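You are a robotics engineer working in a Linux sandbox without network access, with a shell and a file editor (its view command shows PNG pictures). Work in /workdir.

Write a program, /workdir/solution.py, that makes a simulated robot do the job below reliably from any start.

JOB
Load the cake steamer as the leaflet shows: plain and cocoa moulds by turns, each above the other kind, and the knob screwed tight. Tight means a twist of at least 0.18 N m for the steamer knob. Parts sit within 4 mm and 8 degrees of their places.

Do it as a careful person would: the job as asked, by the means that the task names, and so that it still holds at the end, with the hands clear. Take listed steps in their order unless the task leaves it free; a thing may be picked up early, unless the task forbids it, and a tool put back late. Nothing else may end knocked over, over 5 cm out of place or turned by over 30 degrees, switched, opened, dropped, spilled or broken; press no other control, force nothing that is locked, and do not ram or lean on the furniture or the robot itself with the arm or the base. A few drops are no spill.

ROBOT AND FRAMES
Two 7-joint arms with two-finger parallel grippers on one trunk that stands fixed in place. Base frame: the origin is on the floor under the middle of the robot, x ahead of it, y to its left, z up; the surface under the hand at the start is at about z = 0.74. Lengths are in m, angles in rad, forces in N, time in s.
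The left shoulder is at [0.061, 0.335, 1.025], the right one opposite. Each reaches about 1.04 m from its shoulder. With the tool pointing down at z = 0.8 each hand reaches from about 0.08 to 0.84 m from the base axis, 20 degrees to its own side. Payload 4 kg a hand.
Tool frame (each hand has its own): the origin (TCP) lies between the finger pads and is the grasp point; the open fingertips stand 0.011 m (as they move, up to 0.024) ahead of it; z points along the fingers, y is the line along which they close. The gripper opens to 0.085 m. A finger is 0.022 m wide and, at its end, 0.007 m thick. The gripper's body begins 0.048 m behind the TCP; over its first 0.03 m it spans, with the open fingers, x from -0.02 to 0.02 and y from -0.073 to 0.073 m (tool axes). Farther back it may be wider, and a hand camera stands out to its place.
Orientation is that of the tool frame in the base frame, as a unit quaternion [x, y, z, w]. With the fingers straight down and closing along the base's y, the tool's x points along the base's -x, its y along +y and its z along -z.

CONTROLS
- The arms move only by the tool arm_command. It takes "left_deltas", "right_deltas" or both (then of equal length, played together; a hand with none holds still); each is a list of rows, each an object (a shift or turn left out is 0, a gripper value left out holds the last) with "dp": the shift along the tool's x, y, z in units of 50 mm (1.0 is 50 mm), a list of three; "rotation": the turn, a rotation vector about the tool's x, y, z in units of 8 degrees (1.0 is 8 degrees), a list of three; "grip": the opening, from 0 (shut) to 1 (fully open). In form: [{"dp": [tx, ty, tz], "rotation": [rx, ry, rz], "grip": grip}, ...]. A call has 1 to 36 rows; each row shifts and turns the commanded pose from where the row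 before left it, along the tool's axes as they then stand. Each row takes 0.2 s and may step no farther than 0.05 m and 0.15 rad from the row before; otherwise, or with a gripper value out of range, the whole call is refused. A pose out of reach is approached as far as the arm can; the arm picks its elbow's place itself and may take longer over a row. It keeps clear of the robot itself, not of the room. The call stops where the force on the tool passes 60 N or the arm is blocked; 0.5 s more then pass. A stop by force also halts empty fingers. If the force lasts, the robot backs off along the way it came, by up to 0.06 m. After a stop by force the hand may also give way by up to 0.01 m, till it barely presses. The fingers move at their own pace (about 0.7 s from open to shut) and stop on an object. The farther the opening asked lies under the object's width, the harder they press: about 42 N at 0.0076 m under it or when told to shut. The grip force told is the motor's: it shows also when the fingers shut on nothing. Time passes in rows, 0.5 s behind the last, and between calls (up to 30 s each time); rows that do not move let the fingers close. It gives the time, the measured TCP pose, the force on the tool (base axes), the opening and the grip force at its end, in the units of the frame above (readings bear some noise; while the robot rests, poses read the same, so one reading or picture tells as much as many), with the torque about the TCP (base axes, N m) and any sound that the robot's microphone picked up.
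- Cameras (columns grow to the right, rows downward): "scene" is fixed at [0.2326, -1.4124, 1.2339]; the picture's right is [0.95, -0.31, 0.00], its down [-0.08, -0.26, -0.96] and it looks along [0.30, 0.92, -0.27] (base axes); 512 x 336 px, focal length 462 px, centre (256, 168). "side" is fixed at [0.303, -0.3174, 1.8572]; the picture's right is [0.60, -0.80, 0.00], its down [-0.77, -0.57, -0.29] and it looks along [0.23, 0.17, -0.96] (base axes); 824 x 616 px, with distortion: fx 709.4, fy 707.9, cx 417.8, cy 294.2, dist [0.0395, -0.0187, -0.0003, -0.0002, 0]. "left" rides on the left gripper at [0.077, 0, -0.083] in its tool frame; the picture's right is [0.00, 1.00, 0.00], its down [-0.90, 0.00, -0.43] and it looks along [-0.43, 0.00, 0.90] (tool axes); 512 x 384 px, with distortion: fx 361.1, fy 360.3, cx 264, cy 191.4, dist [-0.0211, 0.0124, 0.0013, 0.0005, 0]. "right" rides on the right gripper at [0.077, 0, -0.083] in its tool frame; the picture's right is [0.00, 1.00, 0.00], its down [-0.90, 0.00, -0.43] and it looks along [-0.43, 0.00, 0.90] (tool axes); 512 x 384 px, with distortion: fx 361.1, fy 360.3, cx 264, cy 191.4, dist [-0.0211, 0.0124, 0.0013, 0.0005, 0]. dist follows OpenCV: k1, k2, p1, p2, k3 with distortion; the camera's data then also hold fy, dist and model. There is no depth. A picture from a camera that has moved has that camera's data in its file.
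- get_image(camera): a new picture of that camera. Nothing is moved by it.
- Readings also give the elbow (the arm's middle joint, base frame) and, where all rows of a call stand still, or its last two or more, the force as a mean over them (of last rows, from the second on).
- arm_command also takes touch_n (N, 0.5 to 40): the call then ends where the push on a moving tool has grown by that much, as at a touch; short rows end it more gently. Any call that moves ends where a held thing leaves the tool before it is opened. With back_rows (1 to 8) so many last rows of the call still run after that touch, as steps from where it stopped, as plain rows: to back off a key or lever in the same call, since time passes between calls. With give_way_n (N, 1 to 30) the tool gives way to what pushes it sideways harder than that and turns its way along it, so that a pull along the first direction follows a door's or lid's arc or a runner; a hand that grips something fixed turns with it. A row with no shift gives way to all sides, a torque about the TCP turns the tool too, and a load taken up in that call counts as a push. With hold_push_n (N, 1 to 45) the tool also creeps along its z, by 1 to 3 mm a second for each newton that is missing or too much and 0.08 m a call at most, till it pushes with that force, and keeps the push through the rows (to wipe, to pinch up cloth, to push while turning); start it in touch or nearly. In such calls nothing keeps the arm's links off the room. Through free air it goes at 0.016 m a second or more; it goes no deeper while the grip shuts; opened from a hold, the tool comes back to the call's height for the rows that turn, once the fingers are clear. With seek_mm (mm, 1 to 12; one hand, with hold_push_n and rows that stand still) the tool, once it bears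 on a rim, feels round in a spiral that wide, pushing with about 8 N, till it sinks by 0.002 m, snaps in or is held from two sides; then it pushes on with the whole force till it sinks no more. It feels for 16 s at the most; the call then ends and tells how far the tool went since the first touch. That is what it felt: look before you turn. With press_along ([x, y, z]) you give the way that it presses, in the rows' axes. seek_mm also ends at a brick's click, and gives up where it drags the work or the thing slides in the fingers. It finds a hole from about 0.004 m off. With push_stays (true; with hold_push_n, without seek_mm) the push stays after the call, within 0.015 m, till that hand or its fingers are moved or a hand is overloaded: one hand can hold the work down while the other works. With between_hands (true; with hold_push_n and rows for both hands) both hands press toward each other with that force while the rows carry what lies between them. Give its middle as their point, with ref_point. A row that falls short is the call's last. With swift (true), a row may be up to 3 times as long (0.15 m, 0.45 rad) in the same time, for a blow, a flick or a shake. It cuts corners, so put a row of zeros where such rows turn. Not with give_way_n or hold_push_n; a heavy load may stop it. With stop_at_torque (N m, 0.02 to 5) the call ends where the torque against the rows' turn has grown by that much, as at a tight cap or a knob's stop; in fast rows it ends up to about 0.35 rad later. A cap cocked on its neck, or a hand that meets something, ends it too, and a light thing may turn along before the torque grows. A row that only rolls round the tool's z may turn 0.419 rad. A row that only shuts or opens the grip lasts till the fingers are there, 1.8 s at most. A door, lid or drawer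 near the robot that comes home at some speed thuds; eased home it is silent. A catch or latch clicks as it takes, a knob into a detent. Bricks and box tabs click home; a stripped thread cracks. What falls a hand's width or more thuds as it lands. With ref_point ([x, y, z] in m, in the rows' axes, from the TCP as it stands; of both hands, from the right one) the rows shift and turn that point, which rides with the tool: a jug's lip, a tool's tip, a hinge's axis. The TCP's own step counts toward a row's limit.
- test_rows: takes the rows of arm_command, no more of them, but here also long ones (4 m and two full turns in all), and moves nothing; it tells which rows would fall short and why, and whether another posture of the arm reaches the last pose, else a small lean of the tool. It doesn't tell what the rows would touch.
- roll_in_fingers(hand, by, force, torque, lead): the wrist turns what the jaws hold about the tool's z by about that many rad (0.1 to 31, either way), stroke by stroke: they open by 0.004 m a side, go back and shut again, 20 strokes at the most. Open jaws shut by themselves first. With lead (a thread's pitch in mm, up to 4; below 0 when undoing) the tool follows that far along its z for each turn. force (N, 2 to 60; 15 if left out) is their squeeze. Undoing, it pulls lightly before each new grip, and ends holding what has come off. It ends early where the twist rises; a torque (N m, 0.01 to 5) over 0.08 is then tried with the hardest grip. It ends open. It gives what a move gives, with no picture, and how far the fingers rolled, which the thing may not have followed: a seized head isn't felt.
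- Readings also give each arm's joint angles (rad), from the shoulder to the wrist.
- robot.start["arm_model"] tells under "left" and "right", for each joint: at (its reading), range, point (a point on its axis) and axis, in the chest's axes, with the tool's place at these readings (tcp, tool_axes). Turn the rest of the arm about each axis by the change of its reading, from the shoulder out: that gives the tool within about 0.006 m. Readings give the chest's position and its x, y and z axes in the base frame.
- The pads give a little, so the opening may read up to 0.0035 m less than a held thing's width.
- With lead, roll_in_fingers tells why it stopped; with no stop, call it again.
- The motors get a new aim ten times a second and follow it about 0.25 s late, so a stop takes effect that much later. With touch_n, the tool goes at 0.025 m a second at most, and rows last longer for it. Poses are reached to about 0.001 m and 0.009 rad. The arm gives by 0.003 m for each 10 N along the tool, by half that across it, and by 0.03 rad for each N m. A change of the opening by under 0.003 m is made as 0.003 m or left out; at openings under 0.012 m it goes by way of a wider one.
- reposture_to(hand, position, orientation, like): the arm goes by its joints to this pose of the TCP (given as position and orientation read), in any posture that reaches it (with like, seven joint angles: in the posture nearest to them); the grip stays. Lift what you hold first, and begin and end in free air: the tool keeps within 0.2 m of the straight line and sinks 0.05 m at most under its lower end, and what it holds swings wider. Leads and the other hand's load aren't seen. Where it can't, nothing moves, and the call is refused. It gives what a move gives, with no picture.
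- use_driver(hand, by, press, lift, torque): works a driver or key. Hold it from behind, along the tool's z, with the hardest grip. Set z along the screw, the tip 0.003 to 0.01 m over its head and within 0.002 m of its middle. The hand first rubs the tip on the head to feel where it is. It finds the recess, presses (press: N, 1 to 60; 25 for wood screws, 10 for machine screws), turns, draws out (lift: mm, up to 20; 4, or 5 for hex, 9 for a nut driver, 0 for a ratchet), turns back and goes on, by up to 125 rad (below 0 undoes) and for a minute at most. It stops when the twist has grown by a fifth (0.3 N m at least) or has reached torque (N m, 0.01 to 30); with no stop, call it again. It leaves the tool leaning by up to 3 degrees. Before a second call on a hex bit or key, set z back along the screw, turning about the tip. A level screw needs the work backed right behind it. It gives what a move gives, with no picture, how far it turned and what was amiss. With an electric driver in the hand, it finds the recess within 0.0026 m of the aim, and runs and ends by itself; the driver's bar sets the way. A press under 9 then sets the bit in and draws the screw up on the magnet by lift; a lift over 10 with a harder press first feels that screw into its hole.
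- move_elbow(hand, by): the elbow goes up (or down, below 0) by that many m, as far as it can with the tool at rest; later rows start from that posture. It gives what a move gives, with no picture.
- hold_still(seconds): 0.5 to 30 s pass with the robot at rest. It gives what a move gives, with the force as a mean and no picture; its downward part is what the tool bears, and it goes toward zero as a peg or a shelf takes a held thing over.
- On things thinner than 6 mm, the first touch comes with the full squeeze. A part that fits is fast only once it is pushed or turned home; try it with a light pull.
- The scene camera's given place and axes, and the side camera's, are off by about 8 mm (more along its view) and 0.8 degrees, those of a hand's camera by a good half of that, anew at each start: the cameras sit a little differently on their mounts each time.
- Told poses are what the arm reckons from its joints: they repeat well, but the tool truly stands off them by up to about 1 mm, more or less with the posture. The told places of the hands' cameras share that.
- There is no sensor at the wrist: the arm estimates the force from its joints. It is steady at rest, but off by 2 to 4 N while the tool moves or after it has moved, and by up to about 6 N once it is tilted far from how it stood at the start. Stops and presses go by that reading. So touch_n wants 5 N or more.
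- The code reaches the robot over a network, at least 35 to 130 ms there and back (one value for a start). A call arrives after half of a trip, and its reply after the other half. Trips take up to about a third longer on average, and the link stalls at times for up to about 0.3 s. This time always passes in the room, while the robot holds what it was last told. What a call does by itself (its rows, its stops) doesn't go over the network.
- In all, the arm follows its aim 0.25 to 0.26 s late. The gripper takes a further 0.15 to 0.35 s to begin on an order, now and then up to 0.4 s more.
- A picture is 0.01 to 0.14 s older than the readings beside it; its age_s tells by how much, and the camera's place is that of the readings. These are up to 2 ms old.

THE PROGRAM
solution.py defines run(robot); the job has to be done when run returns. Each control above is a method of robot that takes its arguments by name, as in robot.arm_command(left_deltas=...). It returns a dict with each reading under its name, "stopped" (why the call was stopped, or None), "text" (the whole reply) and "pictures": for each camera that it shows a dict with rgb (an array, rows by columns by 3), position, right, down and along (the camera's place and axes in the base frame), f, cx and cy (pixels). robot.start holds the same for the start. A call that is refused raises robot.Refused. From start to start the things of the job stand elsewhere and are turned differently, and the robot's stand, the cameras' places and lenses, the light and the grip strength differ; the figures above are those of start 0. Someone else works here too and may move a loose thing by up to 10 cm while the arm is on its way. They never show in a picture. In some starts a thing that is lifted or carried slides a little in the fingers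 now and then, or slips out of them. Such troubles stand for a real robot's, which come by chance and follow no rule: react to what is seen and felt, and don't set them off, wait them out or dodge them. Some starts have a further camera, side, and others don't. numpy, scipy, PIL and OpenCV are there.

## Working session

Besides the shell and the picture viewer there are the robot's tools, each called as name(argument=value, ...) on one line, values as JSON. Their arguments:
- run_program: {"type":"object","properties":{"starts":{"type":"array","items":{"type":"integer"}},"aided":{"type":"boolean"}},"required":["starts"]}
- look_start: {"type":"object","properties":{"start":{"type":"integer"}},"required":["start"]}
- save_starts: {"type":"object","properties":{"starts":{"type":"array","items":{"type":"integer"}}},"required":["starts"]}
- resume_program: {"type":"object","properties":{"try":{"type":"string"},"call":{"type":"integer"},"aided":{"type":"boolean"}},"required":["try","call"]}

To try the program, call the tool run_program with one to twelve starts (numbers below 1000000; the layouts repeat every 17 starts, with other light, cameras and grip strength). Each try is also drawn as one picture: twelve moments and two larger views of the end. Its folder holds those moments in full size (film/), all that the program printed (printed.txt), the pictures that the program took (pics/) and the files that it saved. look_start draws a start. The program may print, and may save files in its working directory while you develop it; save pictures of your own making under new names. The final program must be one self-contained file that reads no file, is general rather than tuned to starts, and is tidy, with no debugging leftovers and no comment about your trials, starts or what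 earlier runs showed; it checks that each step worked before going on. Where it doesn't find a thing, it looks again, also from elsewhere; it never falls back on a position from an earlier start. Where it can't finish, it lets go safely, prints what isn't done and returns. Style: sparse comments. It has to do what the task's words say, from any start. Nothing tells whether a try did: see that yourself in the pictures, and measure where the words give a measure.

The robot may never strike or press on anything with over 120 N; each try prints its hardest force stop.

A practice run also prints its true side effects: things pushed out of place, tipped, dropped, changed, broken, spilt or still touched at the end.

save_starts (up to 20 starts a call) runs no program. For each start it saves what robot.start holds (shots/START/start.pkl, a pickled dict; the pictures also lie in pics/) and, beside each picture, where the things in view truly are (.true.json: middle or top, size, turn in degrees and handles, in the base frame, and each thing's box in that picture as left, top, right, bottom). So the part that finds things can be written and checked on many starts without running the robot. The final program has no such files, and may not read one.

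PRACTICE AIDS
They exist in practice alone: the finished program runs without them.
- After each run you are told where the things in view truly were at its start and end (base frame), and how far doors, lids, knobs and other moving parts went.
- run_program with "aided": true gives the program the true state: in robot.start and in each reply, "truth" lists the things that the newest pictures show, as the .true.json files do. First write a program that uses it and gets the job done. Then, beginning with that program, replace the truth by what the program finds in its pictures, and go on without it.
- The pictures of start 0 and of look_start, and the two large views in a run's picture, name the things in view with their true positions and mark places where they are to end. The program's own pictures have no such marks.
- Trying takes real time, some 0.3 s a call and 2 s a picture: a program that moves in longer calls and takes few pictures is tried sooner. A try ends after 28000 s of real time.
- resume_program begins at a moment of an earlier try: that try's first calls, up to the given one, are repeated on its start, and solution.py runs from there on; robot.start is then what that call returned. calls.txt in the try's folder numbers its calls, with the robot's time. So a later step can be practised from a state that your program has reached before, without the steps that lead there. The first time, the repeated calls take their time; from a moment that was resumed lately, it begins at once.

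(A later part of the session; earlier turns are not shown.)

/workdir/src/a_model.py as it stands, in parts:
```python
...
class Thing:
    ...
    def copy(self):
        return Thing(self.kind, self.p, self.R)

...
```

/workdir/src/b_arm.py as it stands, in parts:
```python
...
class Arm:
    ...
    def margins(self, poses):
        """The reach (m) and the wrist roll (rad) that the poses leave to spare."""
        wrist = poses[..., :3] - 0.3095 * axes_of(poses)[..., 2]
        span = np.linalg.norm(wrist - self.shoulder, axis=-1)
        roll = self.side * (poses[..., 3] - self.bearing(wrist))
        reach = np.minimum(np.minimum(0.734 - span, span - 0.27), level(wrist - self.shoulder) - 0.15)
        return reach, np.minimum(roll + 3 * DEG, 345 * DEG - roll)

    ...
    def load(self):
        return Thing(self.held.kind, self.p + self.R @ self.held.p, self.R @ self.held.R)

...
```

resume_program(try="012_start0", call=228, aided=true)

```text
start 0: the program ran to its end; ended at 724 s after 116 calls; force stops 0; side effects: st knob is still touched; picture: runs/015_start0/film.png
truly, at the start (base frame, m): steamer stand middle [0.646, -0.144, 0.834], turned 4.0 degrees; steamer tier middle [0.717, 0.155, 0.753], turned -90.0 degrees; drip cover middle [0.71, -0.498, 0.757], turned 79.0 degrees; spacer tube middle [0.61, 0.08, 0.761], turned 85.0 degrees; spacer tube middle [0.659, -0.353, 0.761], turned 180.0 degrees; grip sleeve middle [0.796, -0.01, 0.754], turned 80.0 degrees; plain batter mould middle [0.542, 0.116, 0.76], turned -164.0 degrees; cocoa batter mould middle [0.55, 0.011, 0.76], turned 135.0 degrees; cocoa batter mould middle [0.65, 0.018, 0.76], turned -90.0 degrees; plain batter mould middle [0.539, 0.212, 0.76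], turned -11.0 degrees; cocoa batter mould middle [0.58, -0.349, 0.76], turned 161.0 degrees; plain batter mould middle [0.565, -0.535, 0.76], turned -90.0 degrees; plain batter mould middle [0.565, -0.445, 0.76], turned -90.0 degrees; cocoa batter mould middle [0.413, -0.412, 0.756], turned -82.0 degrees; steamer knob middle [0.777, -0.345, 0.753], turned -90.0 degrees; brown baking tray middle [0.665, -0.44, 0.746], turned -90.0 degrees
truly, at the end (base frame, m): steamer stand middle [0.646, -0.144, 0.834], turned 8.0 degrees; steamer tier middle [0.645, -0.145, 0.829], turned -84.0 degrees; drip cover middle [0.646, -0.144, 0.885], turned 72.0 degrees; grip sleeve middle [0.646, -0.144, 0.908], turned 71.0 degrees; cocoa batter mould middle [0.688, -0.176, 0.771], turned 138.0 degrees; cocoa batter mould middle [0.603, -0.113, 0.77], turned -86.0 degrees; plain batter mould middle [0.604, -0.111, 0.822], turned 10.0 degrees; cocoa batter mould middle [0.68, -0.104, 0.822], turned 161.0 degrees; plain batter mould middle [0.685, -0.177, 0.822], turned -88.0 degrees; plain batter mould middle [0.615, -0.186, 0.771], turned -87.0 degrees; cocoa batter mould middle [0.613, -0.185, 0.822], turned -81.0 degrees; steamer knob middle [0.646, -0.144, 0.927], turned -76.0 degrees; steamer leaflet middle [0.922, -0.168, 0.873], turned -90.0 degrees; checked tea towel middle [0.657, 0.375, 0.762], its own corners [[0.574, 0.446, 0.745], [0.574, 0.314, 0.745], [0.729, 0.306, 0.78], [0.699, 0.446, 0.746]], 21% lying open; small blue tray middle [0.655, 0.375, 0.76], turned -90.0 degrees; black baking tray middle [0.665, 0.11, 0.746], turned -90.0 degrees
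back h -104.4 z 0.9525 Tz -0.18 [-0.14  0.01] Fz -0.9 G 41.6 knob -62.0 stand 4.0 rel -66.0 
fwd h -114.5 z 0.9525 Tz -0.21 [-0.26  0.01] Fz 0.4 G 41.4 knob -72.0 stand 4.0 rel -76.0 
0.15 0 h -115.8 z 0.9525 Tz -0.29 [-0.25  0.01] Fz -0.2 G 41.7 knob -73.0 stand 4.0 rel -77.0 stopped in row 2 (right hand): the torque grew by the amount asked; the commanded pose is 
  reset h -80.6 z 0.9526 Tz -0.24 0 Fz -1.6 G 41.9 knob -38.0 stand 4.0 rel -42.0 
0.2 0 h -91.6 z 0.9526 Tz -0.18 [-0.17  0.01] Fz 0.0 G 42.2 knob -49.0 stand 4.0 rel -53.0 stopped in row 9 (right hand): the torque grew by the amount asked; the commanded pose is 
  reset h -56.6 z 0.9524 Tz -0.18 0 Fz 0.0 G 42.0 knob -14.0 stand 4.0 rel -18.0 
0.25 0 h -110.4 z 0.9522 Tz -0.1 [-0.13  0.01] Fz -2.0 G 41.5 knob -67.0 stand 4.0 rel -71.0 
  reset h -75.6 z 0.9523 Tz 0.01 0 Fz -0.6 G 42.3 knob -32.0 stand 4.0 rel -36.0 
0.3 8 h -129.3 z 0.952 Tz -0.09 [-0.18  0.03] Fz 7.9 G 41.3 knob -86.0 stand 4.0 rel -90.0 
  reset h -94.6 z 0.952 Tz -0.04 0 Fz 8.1 G 41.9 knob -51.0 stand 4.0 rel -55.0 
0.35 8 h -148.0 z 0.9518 Tz 0.09 [-0.07  0.04] Fz 7.6 G 41.4 knob -104.0 stand 4.0 rel -108.0 
  reset h -113.4 z 0.9518 Tz -0.17 0 Fz 4.5 G 41.8 knob -69.0 stand 4.0 rel -73.0 
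0.4 8 h -141.5 z 0.9517 Tz -0.27 [-0.18  0.05] Fz 1.6 G 41.5 knob -97.0 stand 4.0 rel -101.0 stopped in row 20 (right hand): the torque grew by the amount asked; the commanded pose is
  reset h -105.8 z 0.9518 Tz -0.13 0 Fz 1.5 G 41.3 knob -62.0 stand 4.0 rel -66.0 
0.4 8 h -155.0 z 0.9515 Tz -0.15 [-0.31  0.07] Fz -2.4 G 42.0 knob -110.0 stand 4.0 rel -114.0 stopped in row 34 (right hand): the torque grew by the amount asked; the commanded pose is
  reset h -119.8 z 0.9515 Tz -0.1 0 Fz -1.7 G 41.7 knob -76.0 stand 8.0 rel -84.0
```

```bash
cd /workdir
cat mont.py; python3 - <<'E'
import pickle,glob,cv2,numpy as np
fs=sorted(glob.glob('runs/009_start0/x*.pkl'))
def sheet(sel,out,cols=4,sc=.62):
    ims=[]
    for f in sel:
        r=pickle.load(open(f,'rb'));p=list(r['pictures'].values())[0];im=p['rgb'][::-1,::-1,::-1].copy()[::-1,::-1].copy()
        cv2.putText(im,f.split('/')[-1][:-4],(5,20),0,.7,(0,255,255),2);ims.append(cv2.resize(im,None,fx=sc,fy=sc,interpolation=cv2.INTER_AREA))
    while len(ims)%cols: ims.append(ims[0]*0)
    cv2.imwrite(out,np.vstack([np.hstack(ims[i:i+cols]) for i in range(0,len(ims),cols)]))
sheet(fs[0:4]+fs[12:28],'v/a.jpg');sheet(fs[36:],'v/b.jpg')
E
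```

```text
import cv2,numpy as np,sys
def mont(ims,out,cols=3,scale=1.25,rot=True,labels=None):
    a=[]
    for k,i in enumerate(ims):
        lab=None
        if isinstance(i,str): lab=i.split('/')[-1]; i=cv2.imread(i)
        if labels: lab=labels[k]
        if rot: i=cv2.rotate(i,cv2.ROTATE_180)
        i=cv2.resize(i,None,fx=scale,fy=scale,interpolation=cv2.INTER_CUBIC)
        if lab: cv2.putText(i,str(lab),(3,14),0,0.5,(0,255,0),1)
        a.append(i)
    H=max(i.shape[0] for i in a);W=max(i.shape[1] for i in a)
    a=[cv2.copyMakeBorder(i,0,H-i.shape[0],0,W-i.shape[1],0) for i in a]
    while len(a)%cols:a.append(np.zeros_like(a[0]))
    cv2.imwrite(out,np.vstack([np.hstack(a[i:i+cols]) for i in range(0,len(a),cols)]))
if __name__=='__main__':
    mont(sys.argv[4:],sys.argv[1],int(sys.argv[2]),float(sys.argv[3]))
```

View /workdir/v/a.jpg

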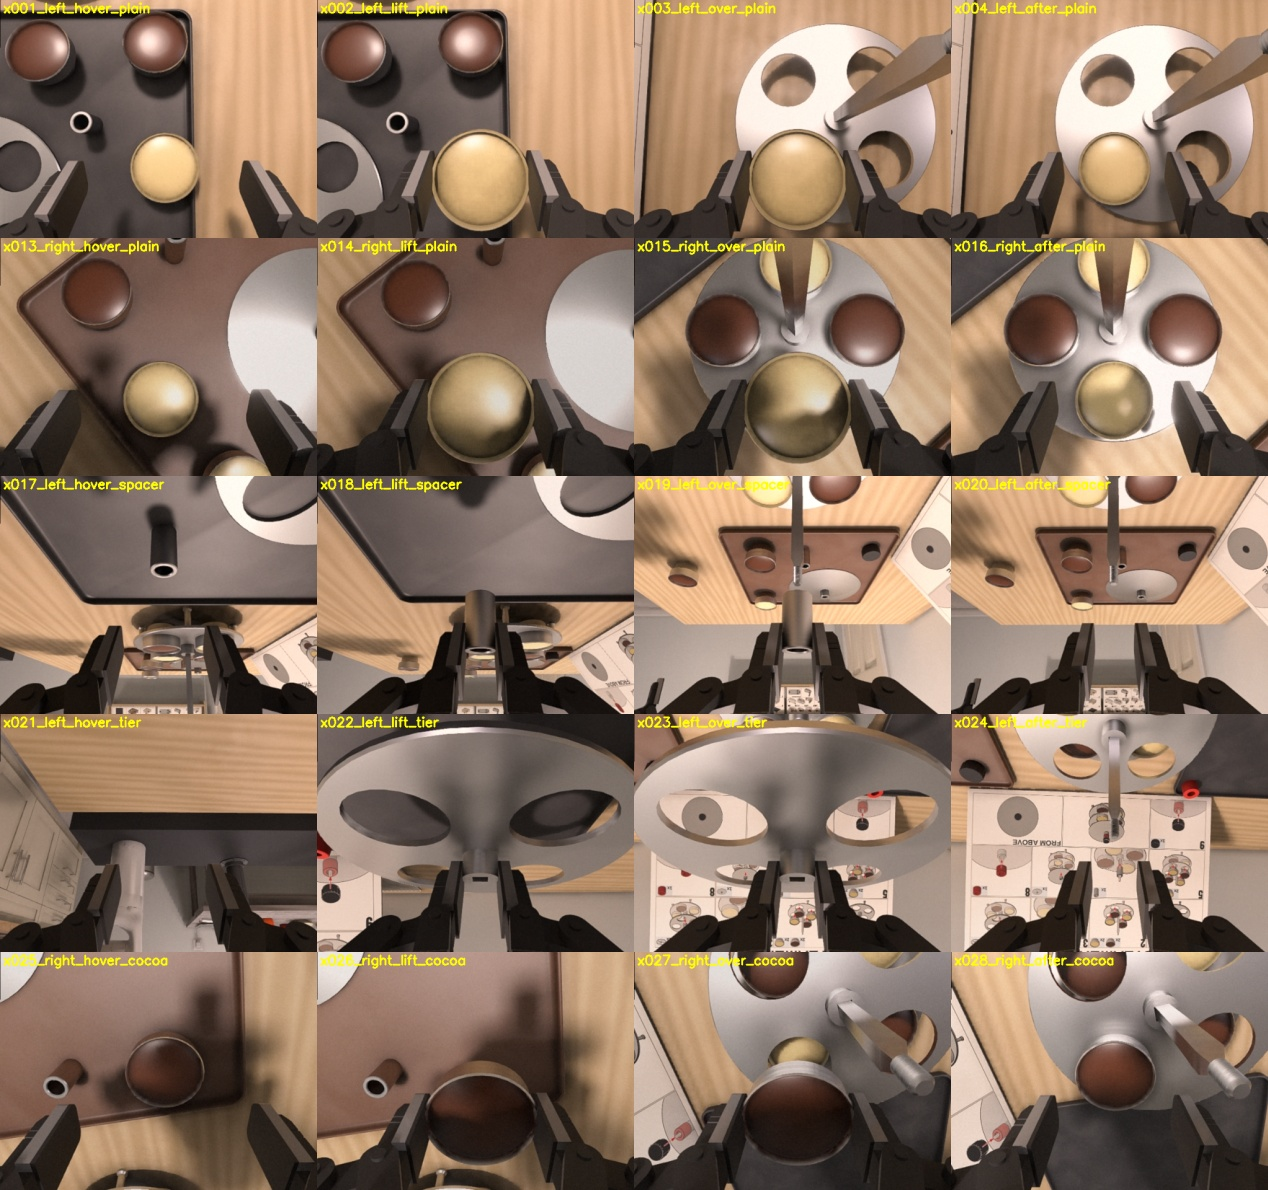

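View /workdir/v/b.jpg

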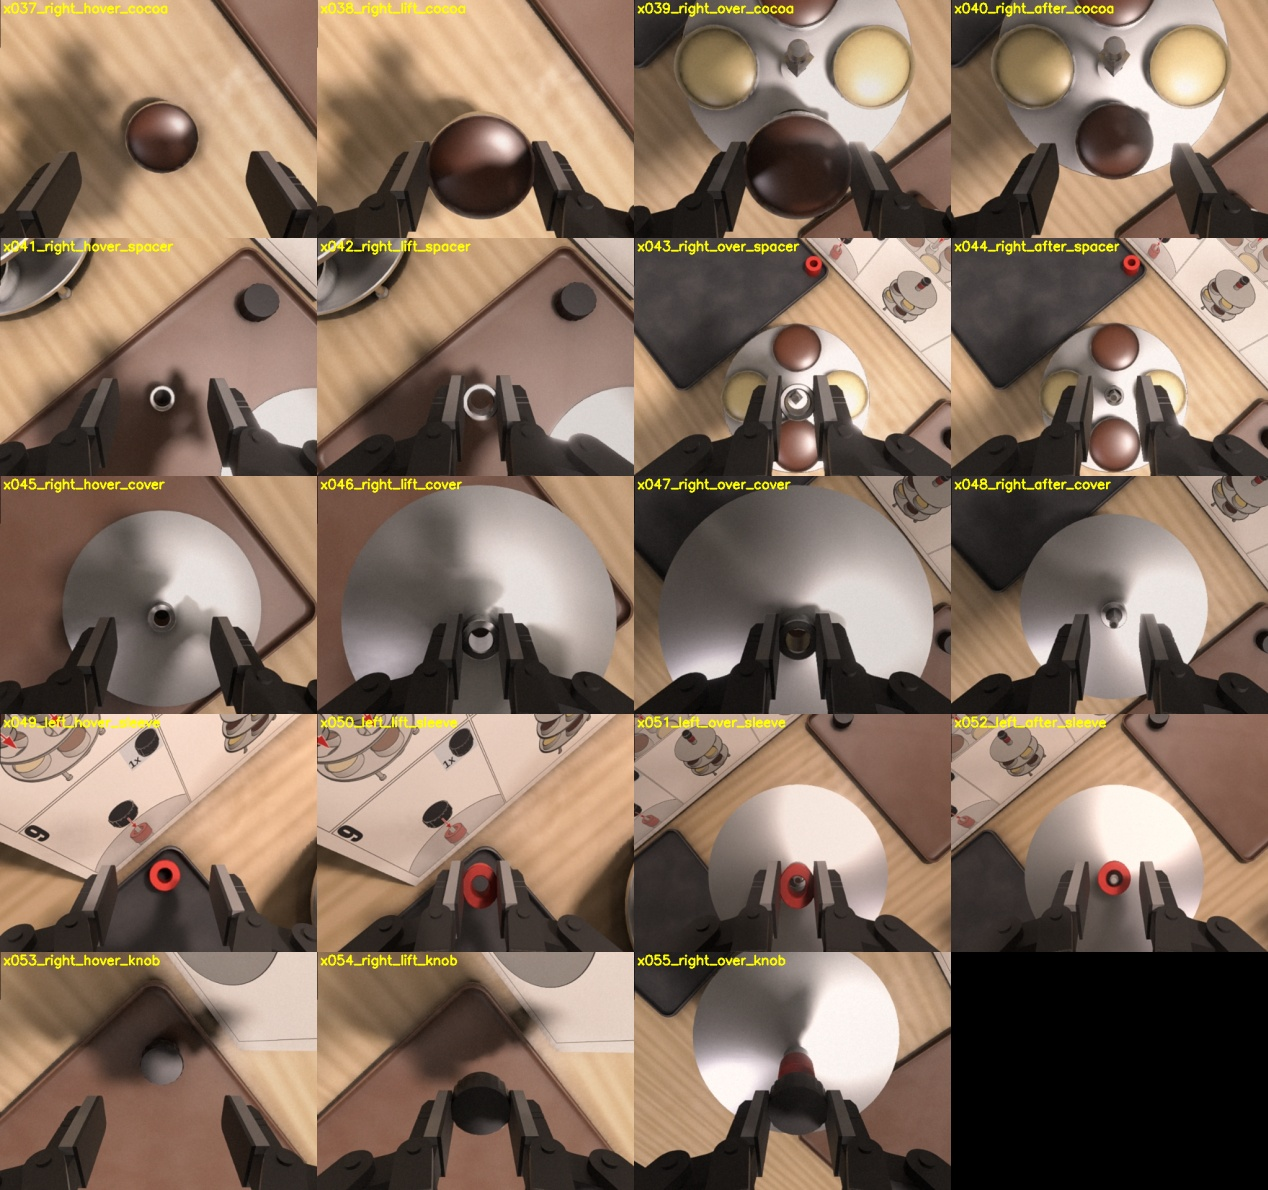

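```bash
cd /workdir && cat > kin.py <<'E'
import pickle,numpy as np,sys
from scipy.spatial.transform import Rotation as Rot
def unit(v): return v/np.linalg.norm(v)
L=pickle.load(open(sys.argv[1],'rb'));seen=set();E=[]
for i,(k,kw,r) in enumerate(L):
    if k!='arm_command': continue
    h='left' if 'left_deltas' in kw else 'right';side=1 if h=='left' else -1
    R=Rot.from_quat(r[h+'_orientation']).as_matrix();p=np.array(r[h+'_position']);q=r[h+'_joint angles']
    key=(h,)+tuple(np.round(q,0))
    S=np.array([.061,.335*side,1.025]);W=p-.3095*R[:,2];d=W-S;sp=np.linalg.norm(d);b=np.arctan2(d[1],d[0])
    pitch=np.arctan2(d[2],np.hypot(d[0],d[1]))-np.arccos(np.clip((sp**2+.3143**2-.4208**2)/(2*sp*.3143),-1,1))
    f=np.array([np.cos(b)*np.cos(pitch),np.sin(b)*np.cos(pitch),np.sin(pitch)])
    q6=np.arccos(f@R[:,2]);ft=R.T@f
    q7=np.pi-((side*np.arctan2(ft[1],-ft[0])*-1)%(2*np.pi))
    n=np.array([-np.sin(b),np.cos(b),0]);inpl=np.arcsin(np.cross(f,R[:,2])@n)
    sw=(np.array(r[h+'_elbow'])-S)@n
    E.append((q6-q[5],(q7-q[6]+np.pi)%(2*np.pi)-np.pi))
    if key in seen: continue
    seen.add(key)
    print(i+1,h[0],'q6 %.2f model %.2f inplane %.2f | q7 %.2f model %.2f | q5 %.2f swivel %.3f'%(q[5],q6,inpl,q[6],q7,q[4],sw*side))
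print(np.abs(E).max(0),np.std(E,0))
E
python3 kin.py runs/009_start0/log.pkl
```

```text
1 r q6 1.13 model 1.11 inplane 1.11 | q7 2.13 model 2.31 | q5 0.19 swivel 0.057
2 l q6 1.57 model 1.56 inplane 1.56 | q7 2.52 model 2.64 | q5 0.14 swivel 0.042
3 l q6 0.72 model 0.83 inplane 0.54 | q7 1.85 model 2.05 | q5 -0.53 swivel 0.061
10 l q6 1.04 model 1.08 inplane 0.82 | q7 1.34 model 1.40 | q5 -0.41 swivel 0.025
16 l q6 1.12 model 1.11 inplane 1.11 | q7 1.84 model 1.79 | q5 -0.03 swivel -0.007
18 r q6 0.76 model 0.91 inplane 0.63 | q7 1.44 model 1.88 | q5 -0.09 swivel 0.112
25 r q6 1.24 model 1.31 inplane 0.95 | q7 1.68 model 1.95 | q5 -0.02 swivel 0.086
33 l q6 0.39 model 0.47 inplane 0.32 | q7 -0.25 model -1.30 | q5 -0.49 swivel -0.122
36 l q6 0.28 model 0.40 inplane 0.22 | q7 -0.25 model -1.51 | q5 -0.52 swivel -0.118
40 l q6 0.63 model 0.69 inplane 0.51 | q7 -0.52 model -1.36 | q5 -0.51 swivel -0.143
44 l q6 0.64 model 0.69 inplane 0.52 | q7 -0.52 model -1.33 | q5 -0.49 swivel -0.140
46 l q6 1.15 model 1.10 inplane 1.10 | q7 0.55 model 0.22 | q5 -0.29 swivel -0.085
48 r q6 0.60 model 0.77 inplane 0.48 | q7 1.64 model 2.06 | q5 -0.33 swivel 0.103
51 r q6 0.49 model 0.69 inplane 0.38 | q7 1.69 model 2.22 | q5 -0.31 swivel 0.114
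55 r q6 0.28 model 0.46 inplane 0.22 | q7 1.20 model 1.75 | q5 -0.40 swivel 0.089
57 r q6 0.17 model 0.42 inplane 0.11 | q7 1.24 model 2.01 | q5 -0.38 swivel 0.105
61 r q6 1.11 model 1.11 inplane 1.11 | q7 1.08 model 1.08 | q5 0.02 swivel 0.008
63 l q6 1.33 model 0.95 inplane 0.57 | q7 -0.90 model -1.12 | q5 -1.31 swivel -0.124
70 l q6 1.41 model 1.16 inplane 0.81 | q7 -1.64 model -1.82 | q5 -1.28 swivel -0.084
78 l q6 2.05 model 2.05 inplane 1.08 | q7 -0.21 model -0.18 | q5 -0.04 swivel 0.016
82 l q6 1.87 model 1.89 inplane 1.12 | q7 0.62 model 0.58 | q5 0.26 swivel -0.007
83 l q6 1.25 model 1.26 inplane 0.89 | q7 1.09 model 1.09 | q5 0.62 swivel 0.005
84 l q6 0.48 model 0.47 inplane 0.20 | q7 1.38 model 1.39 | q5 1.13 swivel 0.008
87 l q6 0.32 model 0.24 inplane 0.12 | q7 1.70 model 1.82 | q5 1.22 swivel 0.033
89 l q6 1.15 model 1.05 inplane 0.82 | q7 1.84 model 1.98 | q5 0.92 swivel 0.055
95 l q6 1.13 model 1.12 inplane 1.12 | q7 2.20 model 2.32 | q5 0.12 swivel 0.039
97 r q6 0.97 model 0.91 inplane 0.91 | q7 -1.36 model -1.72 | q5 -0.42 swivel -0.083
100 r q6 0.83 model 0.77 inplane 0.77 | q7 -1.32 model -1.72 | q5 -0.47 swivel -0.083
104 r q6 1.43 model 1.39 inplane 1.39 | q7 -1.91 model -2.10 | q5 -0.42 swivel -0.053
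106 r q6 1.33 model 1.28 inplane 1.28 | q7 -1.87 model -2.10 | q5 -0.46 swivel -0.060
112 r q6 0.97 model 0.94 inplane 0.94 | q7 2.10 model 2.30 | q5 0.27 swivel 0.057
119 r q6 1.35 model 1.33 inplane 1.33 | q7 1.56 model 1.67 | q5 0.24 swivel 0.040
125 r q6 1.12 model 1.11 inplane 1.11 | q7 2.03 model 2.14 | q5 0.12 swivel 0.036
127 l q6 0.56 model 0.59 inplane 0.54 | q7 1.06 model 1.26 | q5 -0.17 swivel 0.042
130 l q6 0.41 model 0.46 inplane 0.39 | q7 1.09 model 1.40 | q5 -0.16 swivel 0.050
134 l q6 0.94 model 0.94 inplane 0.94 | q7 0.09 model 0.01 | q5 -0.12 swivel -0.013
140 l q6 1.12 model 1.12 inplane 1.12 | q7 1.01 model 0.92 | q5 -0.08 swivel -0.020
144 r q6 0.50 model 0.54 inplane 0.45 | q7 1.62 model 1.80 | q5 -0.35 swivel 0.037
145 r q6 0.29 model 0.38 inplane 0.26 | q7 1.68 model 2.09 | q5 -0.38 swivel 0.056
149 r q6 0.77 model 0.77 inplane 0.74 | q7 0.84 model 0.87 | q5 -0.20 swivel 0.013
157 r q6 0.58 model 0.73 inplane 0.43 | q7 1.55 model 1.86 | q5 -0.46 swivel 0.080
172 r q6 1.04 model 1.05 inplane 0.93 | q7 1.40 model 1.46 | q5 -0.26 swivel 0.025
202 r q6 1.56 model 1.54 inplane 1.54 | q7 0.90 model 0.89 | q5 -0.01 swivel 0.002
205 r q6 1.43 model 1.41 inplane 1.41 | q7 0.90 model 0.89 | q5 -0.01 swivel 0.002
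[0.40025712 1.26448827] [0.11480718 0.34111103]
```

```bash
cd /workdir && python3 - <<'E'
import pickle,numpy as np
from scipy.spatial.transform import Rotation as Rot
for s in range(17):
    r=pickle.load(open(f'shots/{s}/start.pkl','rb'));o=[]
    for h in('left','right'):
        R=Rot.from_quat(r[h+'_orientation']).as_matrix();o.append(f"{r[h+'_position']} h{np.degrees(np.arctan2(-R[0,1],R[1,1])):.0f} l{np.degrees(np.arccos(-R[2,2])):.0f} q7 {r[h+'_joint angles'][6]:.2f} q6 {r[h+'_joint angles'][5]:.2f}")
    print(s,*o,r['chest position'],list(r['pictures']))
print({k:(v if k!='rgb' else v.shape) for k,v in r['pictures']['left'].items()})
E
head -c 2500 truth_all.txt
```

```text
0 [0.4417, 0.1277, 1.1172] h0 l0 q7 2.52 q6 1.57 [0.499, -0.2128, 1.0204] h0 l0 q7 2.56 q6 1.35 [-0.0001, -0.0001, 1.0248] ['scene', 'right', 'left', 'side']
1 [0.482, 0.2511, 1.0684] h-0 l0 q7 2.84 q6 1.42 [0.5, -0.2126, 1.0532] h-0 l0 q7 2.51 q6 1.47 [0.0, 0.0001, 1.025] ['scene', 'right', 'left', 'side']
2 [0.4085, 0.2108, 1.0821] h-0 l0 q7 2.49 q6 1.46 [0.4274, -0.1705, 1.098] h-0 l0 q7 2.52 q6 1.50 [-0.0001, -0.0001, 1.0248] ['scene', 'right', 'left', 'side']
3 [0.4155, 0.1969, 1.1155] h-0 l0 q7 2.34 q6 1.61 [0.4223, -0.1823, 1.0802] h-0 l0 q7 2.55 q6 1.44 [0.0002, -0.0001, 1.0248] ['scene', 'right', 'left', 'side']
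4 [0.4103, 0.2067, 1.1035] h-0 l0 q7 2.73 q6 1.48 [0.4282, -0.1684, 1.0683] h-0 l0 q7 2.51 q6 1.41 [0.0, 0.0001, 1.0248] ['scene', 'right', 'left', 'side']
5 [0.4636, 0.2833, 1.069] h-0 l0 q7 2.65 q6 1.46 [0.4496, -0.0925, 1.0677] h0 l0 q7 2.49 q6 1.44 [0.0, 0.0001, 1.0246] ['scene', 'right', 'left', 'side']
6 [0.4226, 0.1804, 1.0838] h-0 l0 q7 2.65 q6 1.44 [0.4368, -0.1436, 1.1056] h-0 l0 q7 2.52 q6 1.53 [0.0002, 0.0001, 1.0247] ['scene', 'right', 'left', 'side']
7 [0.4191, 0.1888, 1.1185] h0 l0 q7 2.69 q6 1.54 [0.4292, -0.1655, 1.0618] h-0 l0 q7 2.50 q6 1.39 [-0.0002, 0.0, 1.0248] ['scene', 'right', 'left', 'side']
8 [0.4649, 0.2816, 1.0529] h0 l0 q7 2.29 q6 1.62 [0.5187, -0.1615, 1.0315] h0 l0 q7 2.51 q6 1.41 [0.0, 0.0, 1.0247] ['scene', 'right', 'left', 'side']
9 [0.4298, 0.1628, 1.104] h-0 l0 q7 2.58 q6 1.51 [0.4938, -0.2268, 1.0565] h-0 l0 q7 2.53 q6 1.47 [0.0, -0.0, 1.0248] ['scene', 'right', 'left', 'side']
10 [0.4323, 0.1558, 1.0894] h0 l0 q7 2.52 q6 1.48 [0.4937, -0.2277, 1.0675] h-0 l0 q7 2.48 q6 1.52 [-0.0, -0.0001, 1.0248] ['scene', 'right', 'left', 'side']
11 [0.4823, 0.2494, 1.0385] h-0 l0 q7 2.76 q6 1.34 [0.442, -0.1267, 1.1033] h-0 l0 q7 2.52 q6 1.53 [0.0, 0.0, 1.0248] ['scene', 'right', 'left', 'side']
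12 [0.4844, 0.246, 1.0162] h-0 l0 q7 2.75 q6 1.27 [0.4495, -0.0959, 1.1058] h-0 l0 q7 2.48 q6 1.56 [0.0, 0.0, 1.0248] ['scene', 'right', 'left', 'side']
13 [0.4875, 0.2404, 1.0228] h-0 l0 q7 2.69 q6 1.31 [0.4427, -0.1247, 1.089] h-0 l0 q7 2.48 q6 1.49 [0.0001, -0.0001, 1.0248] ['scene', 'right', 'left', 'side']
14 [0.4673, 0.2776, 1.045] h0 l0 q7 2.47 q6 1.47 [0.4314, -0.1582, 1.0748] h0 l0 q7 2.49 q6 1.44 [-0.0, -0.0002, 1.0249] ['scene', 'right', 'left', 'side']
15 [0.4732, 0.2674, 1.0572] h-0 l0 q7 2.88 q6 1.37 [0.4295, -0.1641, 1.084] h-0 l0 q7 2.52 q6 1.45 [0.0, 0.0001, 1.0248] ['scene', 'right', 'left', 'side']
16 [0.4673, 0.2773, 1.0702] h-0 l0 q7 2.64 q6 1.47 [0.4457, -0.1136, 1.0674] h0 l0 q7 2.48 q6 1.43 [0.0002, 0.0001, 1.0248] ['scene', 'right', 'left', 'side']
{'position': array([0.3899, 0.2764, 1.1522]), 'right': array([ 3.0e-04,  1.0e+00, -1.6e-03]), 'down': array([9.025e-01, 4.000e-04, 4.308e-01]), 'along': array([ 0.4308, -0.0015, -0.9025]), 'f': 361.1, 'cx': 264.0, 'cy': 191.4, 'fy': 360.3, 'dist': array([-0.0211,  0.0124,  0.0013,  0.0005,  0.    ]), 'model': 'radial', 'age_s': 0.034, 'rgb': (384, 512, 3)}
== 0 ['scene', 'right', 'left', 'side'] [0.4417, 0.1277, 1.1172] [0.499, -0.2128, 1.0204] [-0.0001, -0.0001, 1.0248] [1.0, 0.0004, 0.0]
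    brown baking tray [0.665, -0.44, 0.746] [0.29, 0.3, 0.012] -90.0 0 [0.74, 0.752] 
    cocoa batter mould [0.413, -0.412, 0.756] [0.054, 0.054, 0.033] -82.0 0 [0.74, 0.773] 
    cocoa batter mould [0.55, 0.011, 0.76] [0.054, 0.054, 0.033] 135.0 0 [0.744, 0.777] 
    cocoa batter mould [0.58, -0.349, 0.76] [0.054, 0.054, 0.033] 161.0 0 [0.744, 0.777] 
    cocoa batter mould [0.65, 0.018, 0.76] [0.054, 0.054, 0.033] -90.0 0 [0.744, 0.777] 
    drip cover [0.71, -0.498, 0.757] [0.17, 0.17, 0.026] 79.0 0 [0.744, 0.77] 
    grip sleeve [0.796, -0.01, 0.754] [0.024, 0.024, 0.02] 80.0 0 [0.744, 0.764] 
    plain batter mould [0.539, 0.212, 0.76] [0.054, 0.054, 0.033] -11.0 0 [0.744, 0.777] 
    plain batter mould [0.542, 0.116, 0.76] [0.054, 0.054, 0.033] -164.0 0 [0.744, 0.777] 
    plain batter mould [0.565, -0.535, 0.76] [0.054, 0.054, 0.033] -90.0 0 [0.744, 0.777] 
    plain batter mould [0.565, -0.445, 0.76] [0.054, 0.054, 0.033] -90.0 0 [0.744, 0.777] 
    spacer tube [0.61, 0.08, 0.761] [0.018, 0.018, 0.034] 85.0 0 [0.744, 0.778] 
    spacer tube [0.659, -0.353, 0.761] [0.018, 0.018, 0.034] 180.0 0 [0.744, 0.778] 
    steamer knob [0.777, -0.345, 0.753] [0.032, 0.032, 0.018] -90.0 0 [0.744, 0.762] 
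    steamer stand [0.646, -0.144, 0.834] [0.17, 0.17, 0.189] 4.0 0 [0.74, 0.929] 
    steamer tier [0.717, 0.155, 0.753] [0.17, 0.17, 0.018] -90.0 0 [0.744, 0.762] 
== 1 ['scene', 'right', 'left', 'side'] [0.482, 0.2511, 1.0684] [0.5, -0.2126, 1.0532] [0.0, 0.0001, 1.025] [1.0, 0.0, 0.0]
    brown baking tray [0.715, -0.29, 0.746] [0.29, 0.3, 0.012] -90.0 0 [0.74, 0.752] 
    cocoa batter mould [0.519, -0.175, 0.756] [0.054, 0.054, 0.033] -47.0 0 [0.74, 0.773] 
    cocoa batter mould [0.588, 0.174, 0.76] [0.054, 0.054, 0.033] -29.0 0 [0.744, 0.777] 
    cocoa batter mould [0.683, 0.176, 0.76] [0.054, 0.054, 0.033] 11.0 0 [0.744, 0.777] 
    cocoa batter mould [0.7, -0.198, 0.76] [0.054, 0.054, 0.033] -90.0 0 [0.744, 0.777] 
    drip cover [0.767, -0.335, 0.757] [0.17, 0.17, 0.026] -90.0 0 [0.744, 0.77] 
    grip sleeve [0.827, 0.165, 0.754] [0.024, 0.024, 0.02] -90.0 0 [0.744, 0.764] 
    plain batter mould [0.602, -0.312, 0.76] [0.054, 0.054, 0.033] -163.0 0 [0.744, 0.777] 
    plain batter mould [0.615, -0.385, 0.76] [0.054, 0.054, 0.033] -90.0 0 [0.744, 0.777] 
    plain batter mould [0.615, 0.355, 0.76] [0.054, 0.054, 0.0
```

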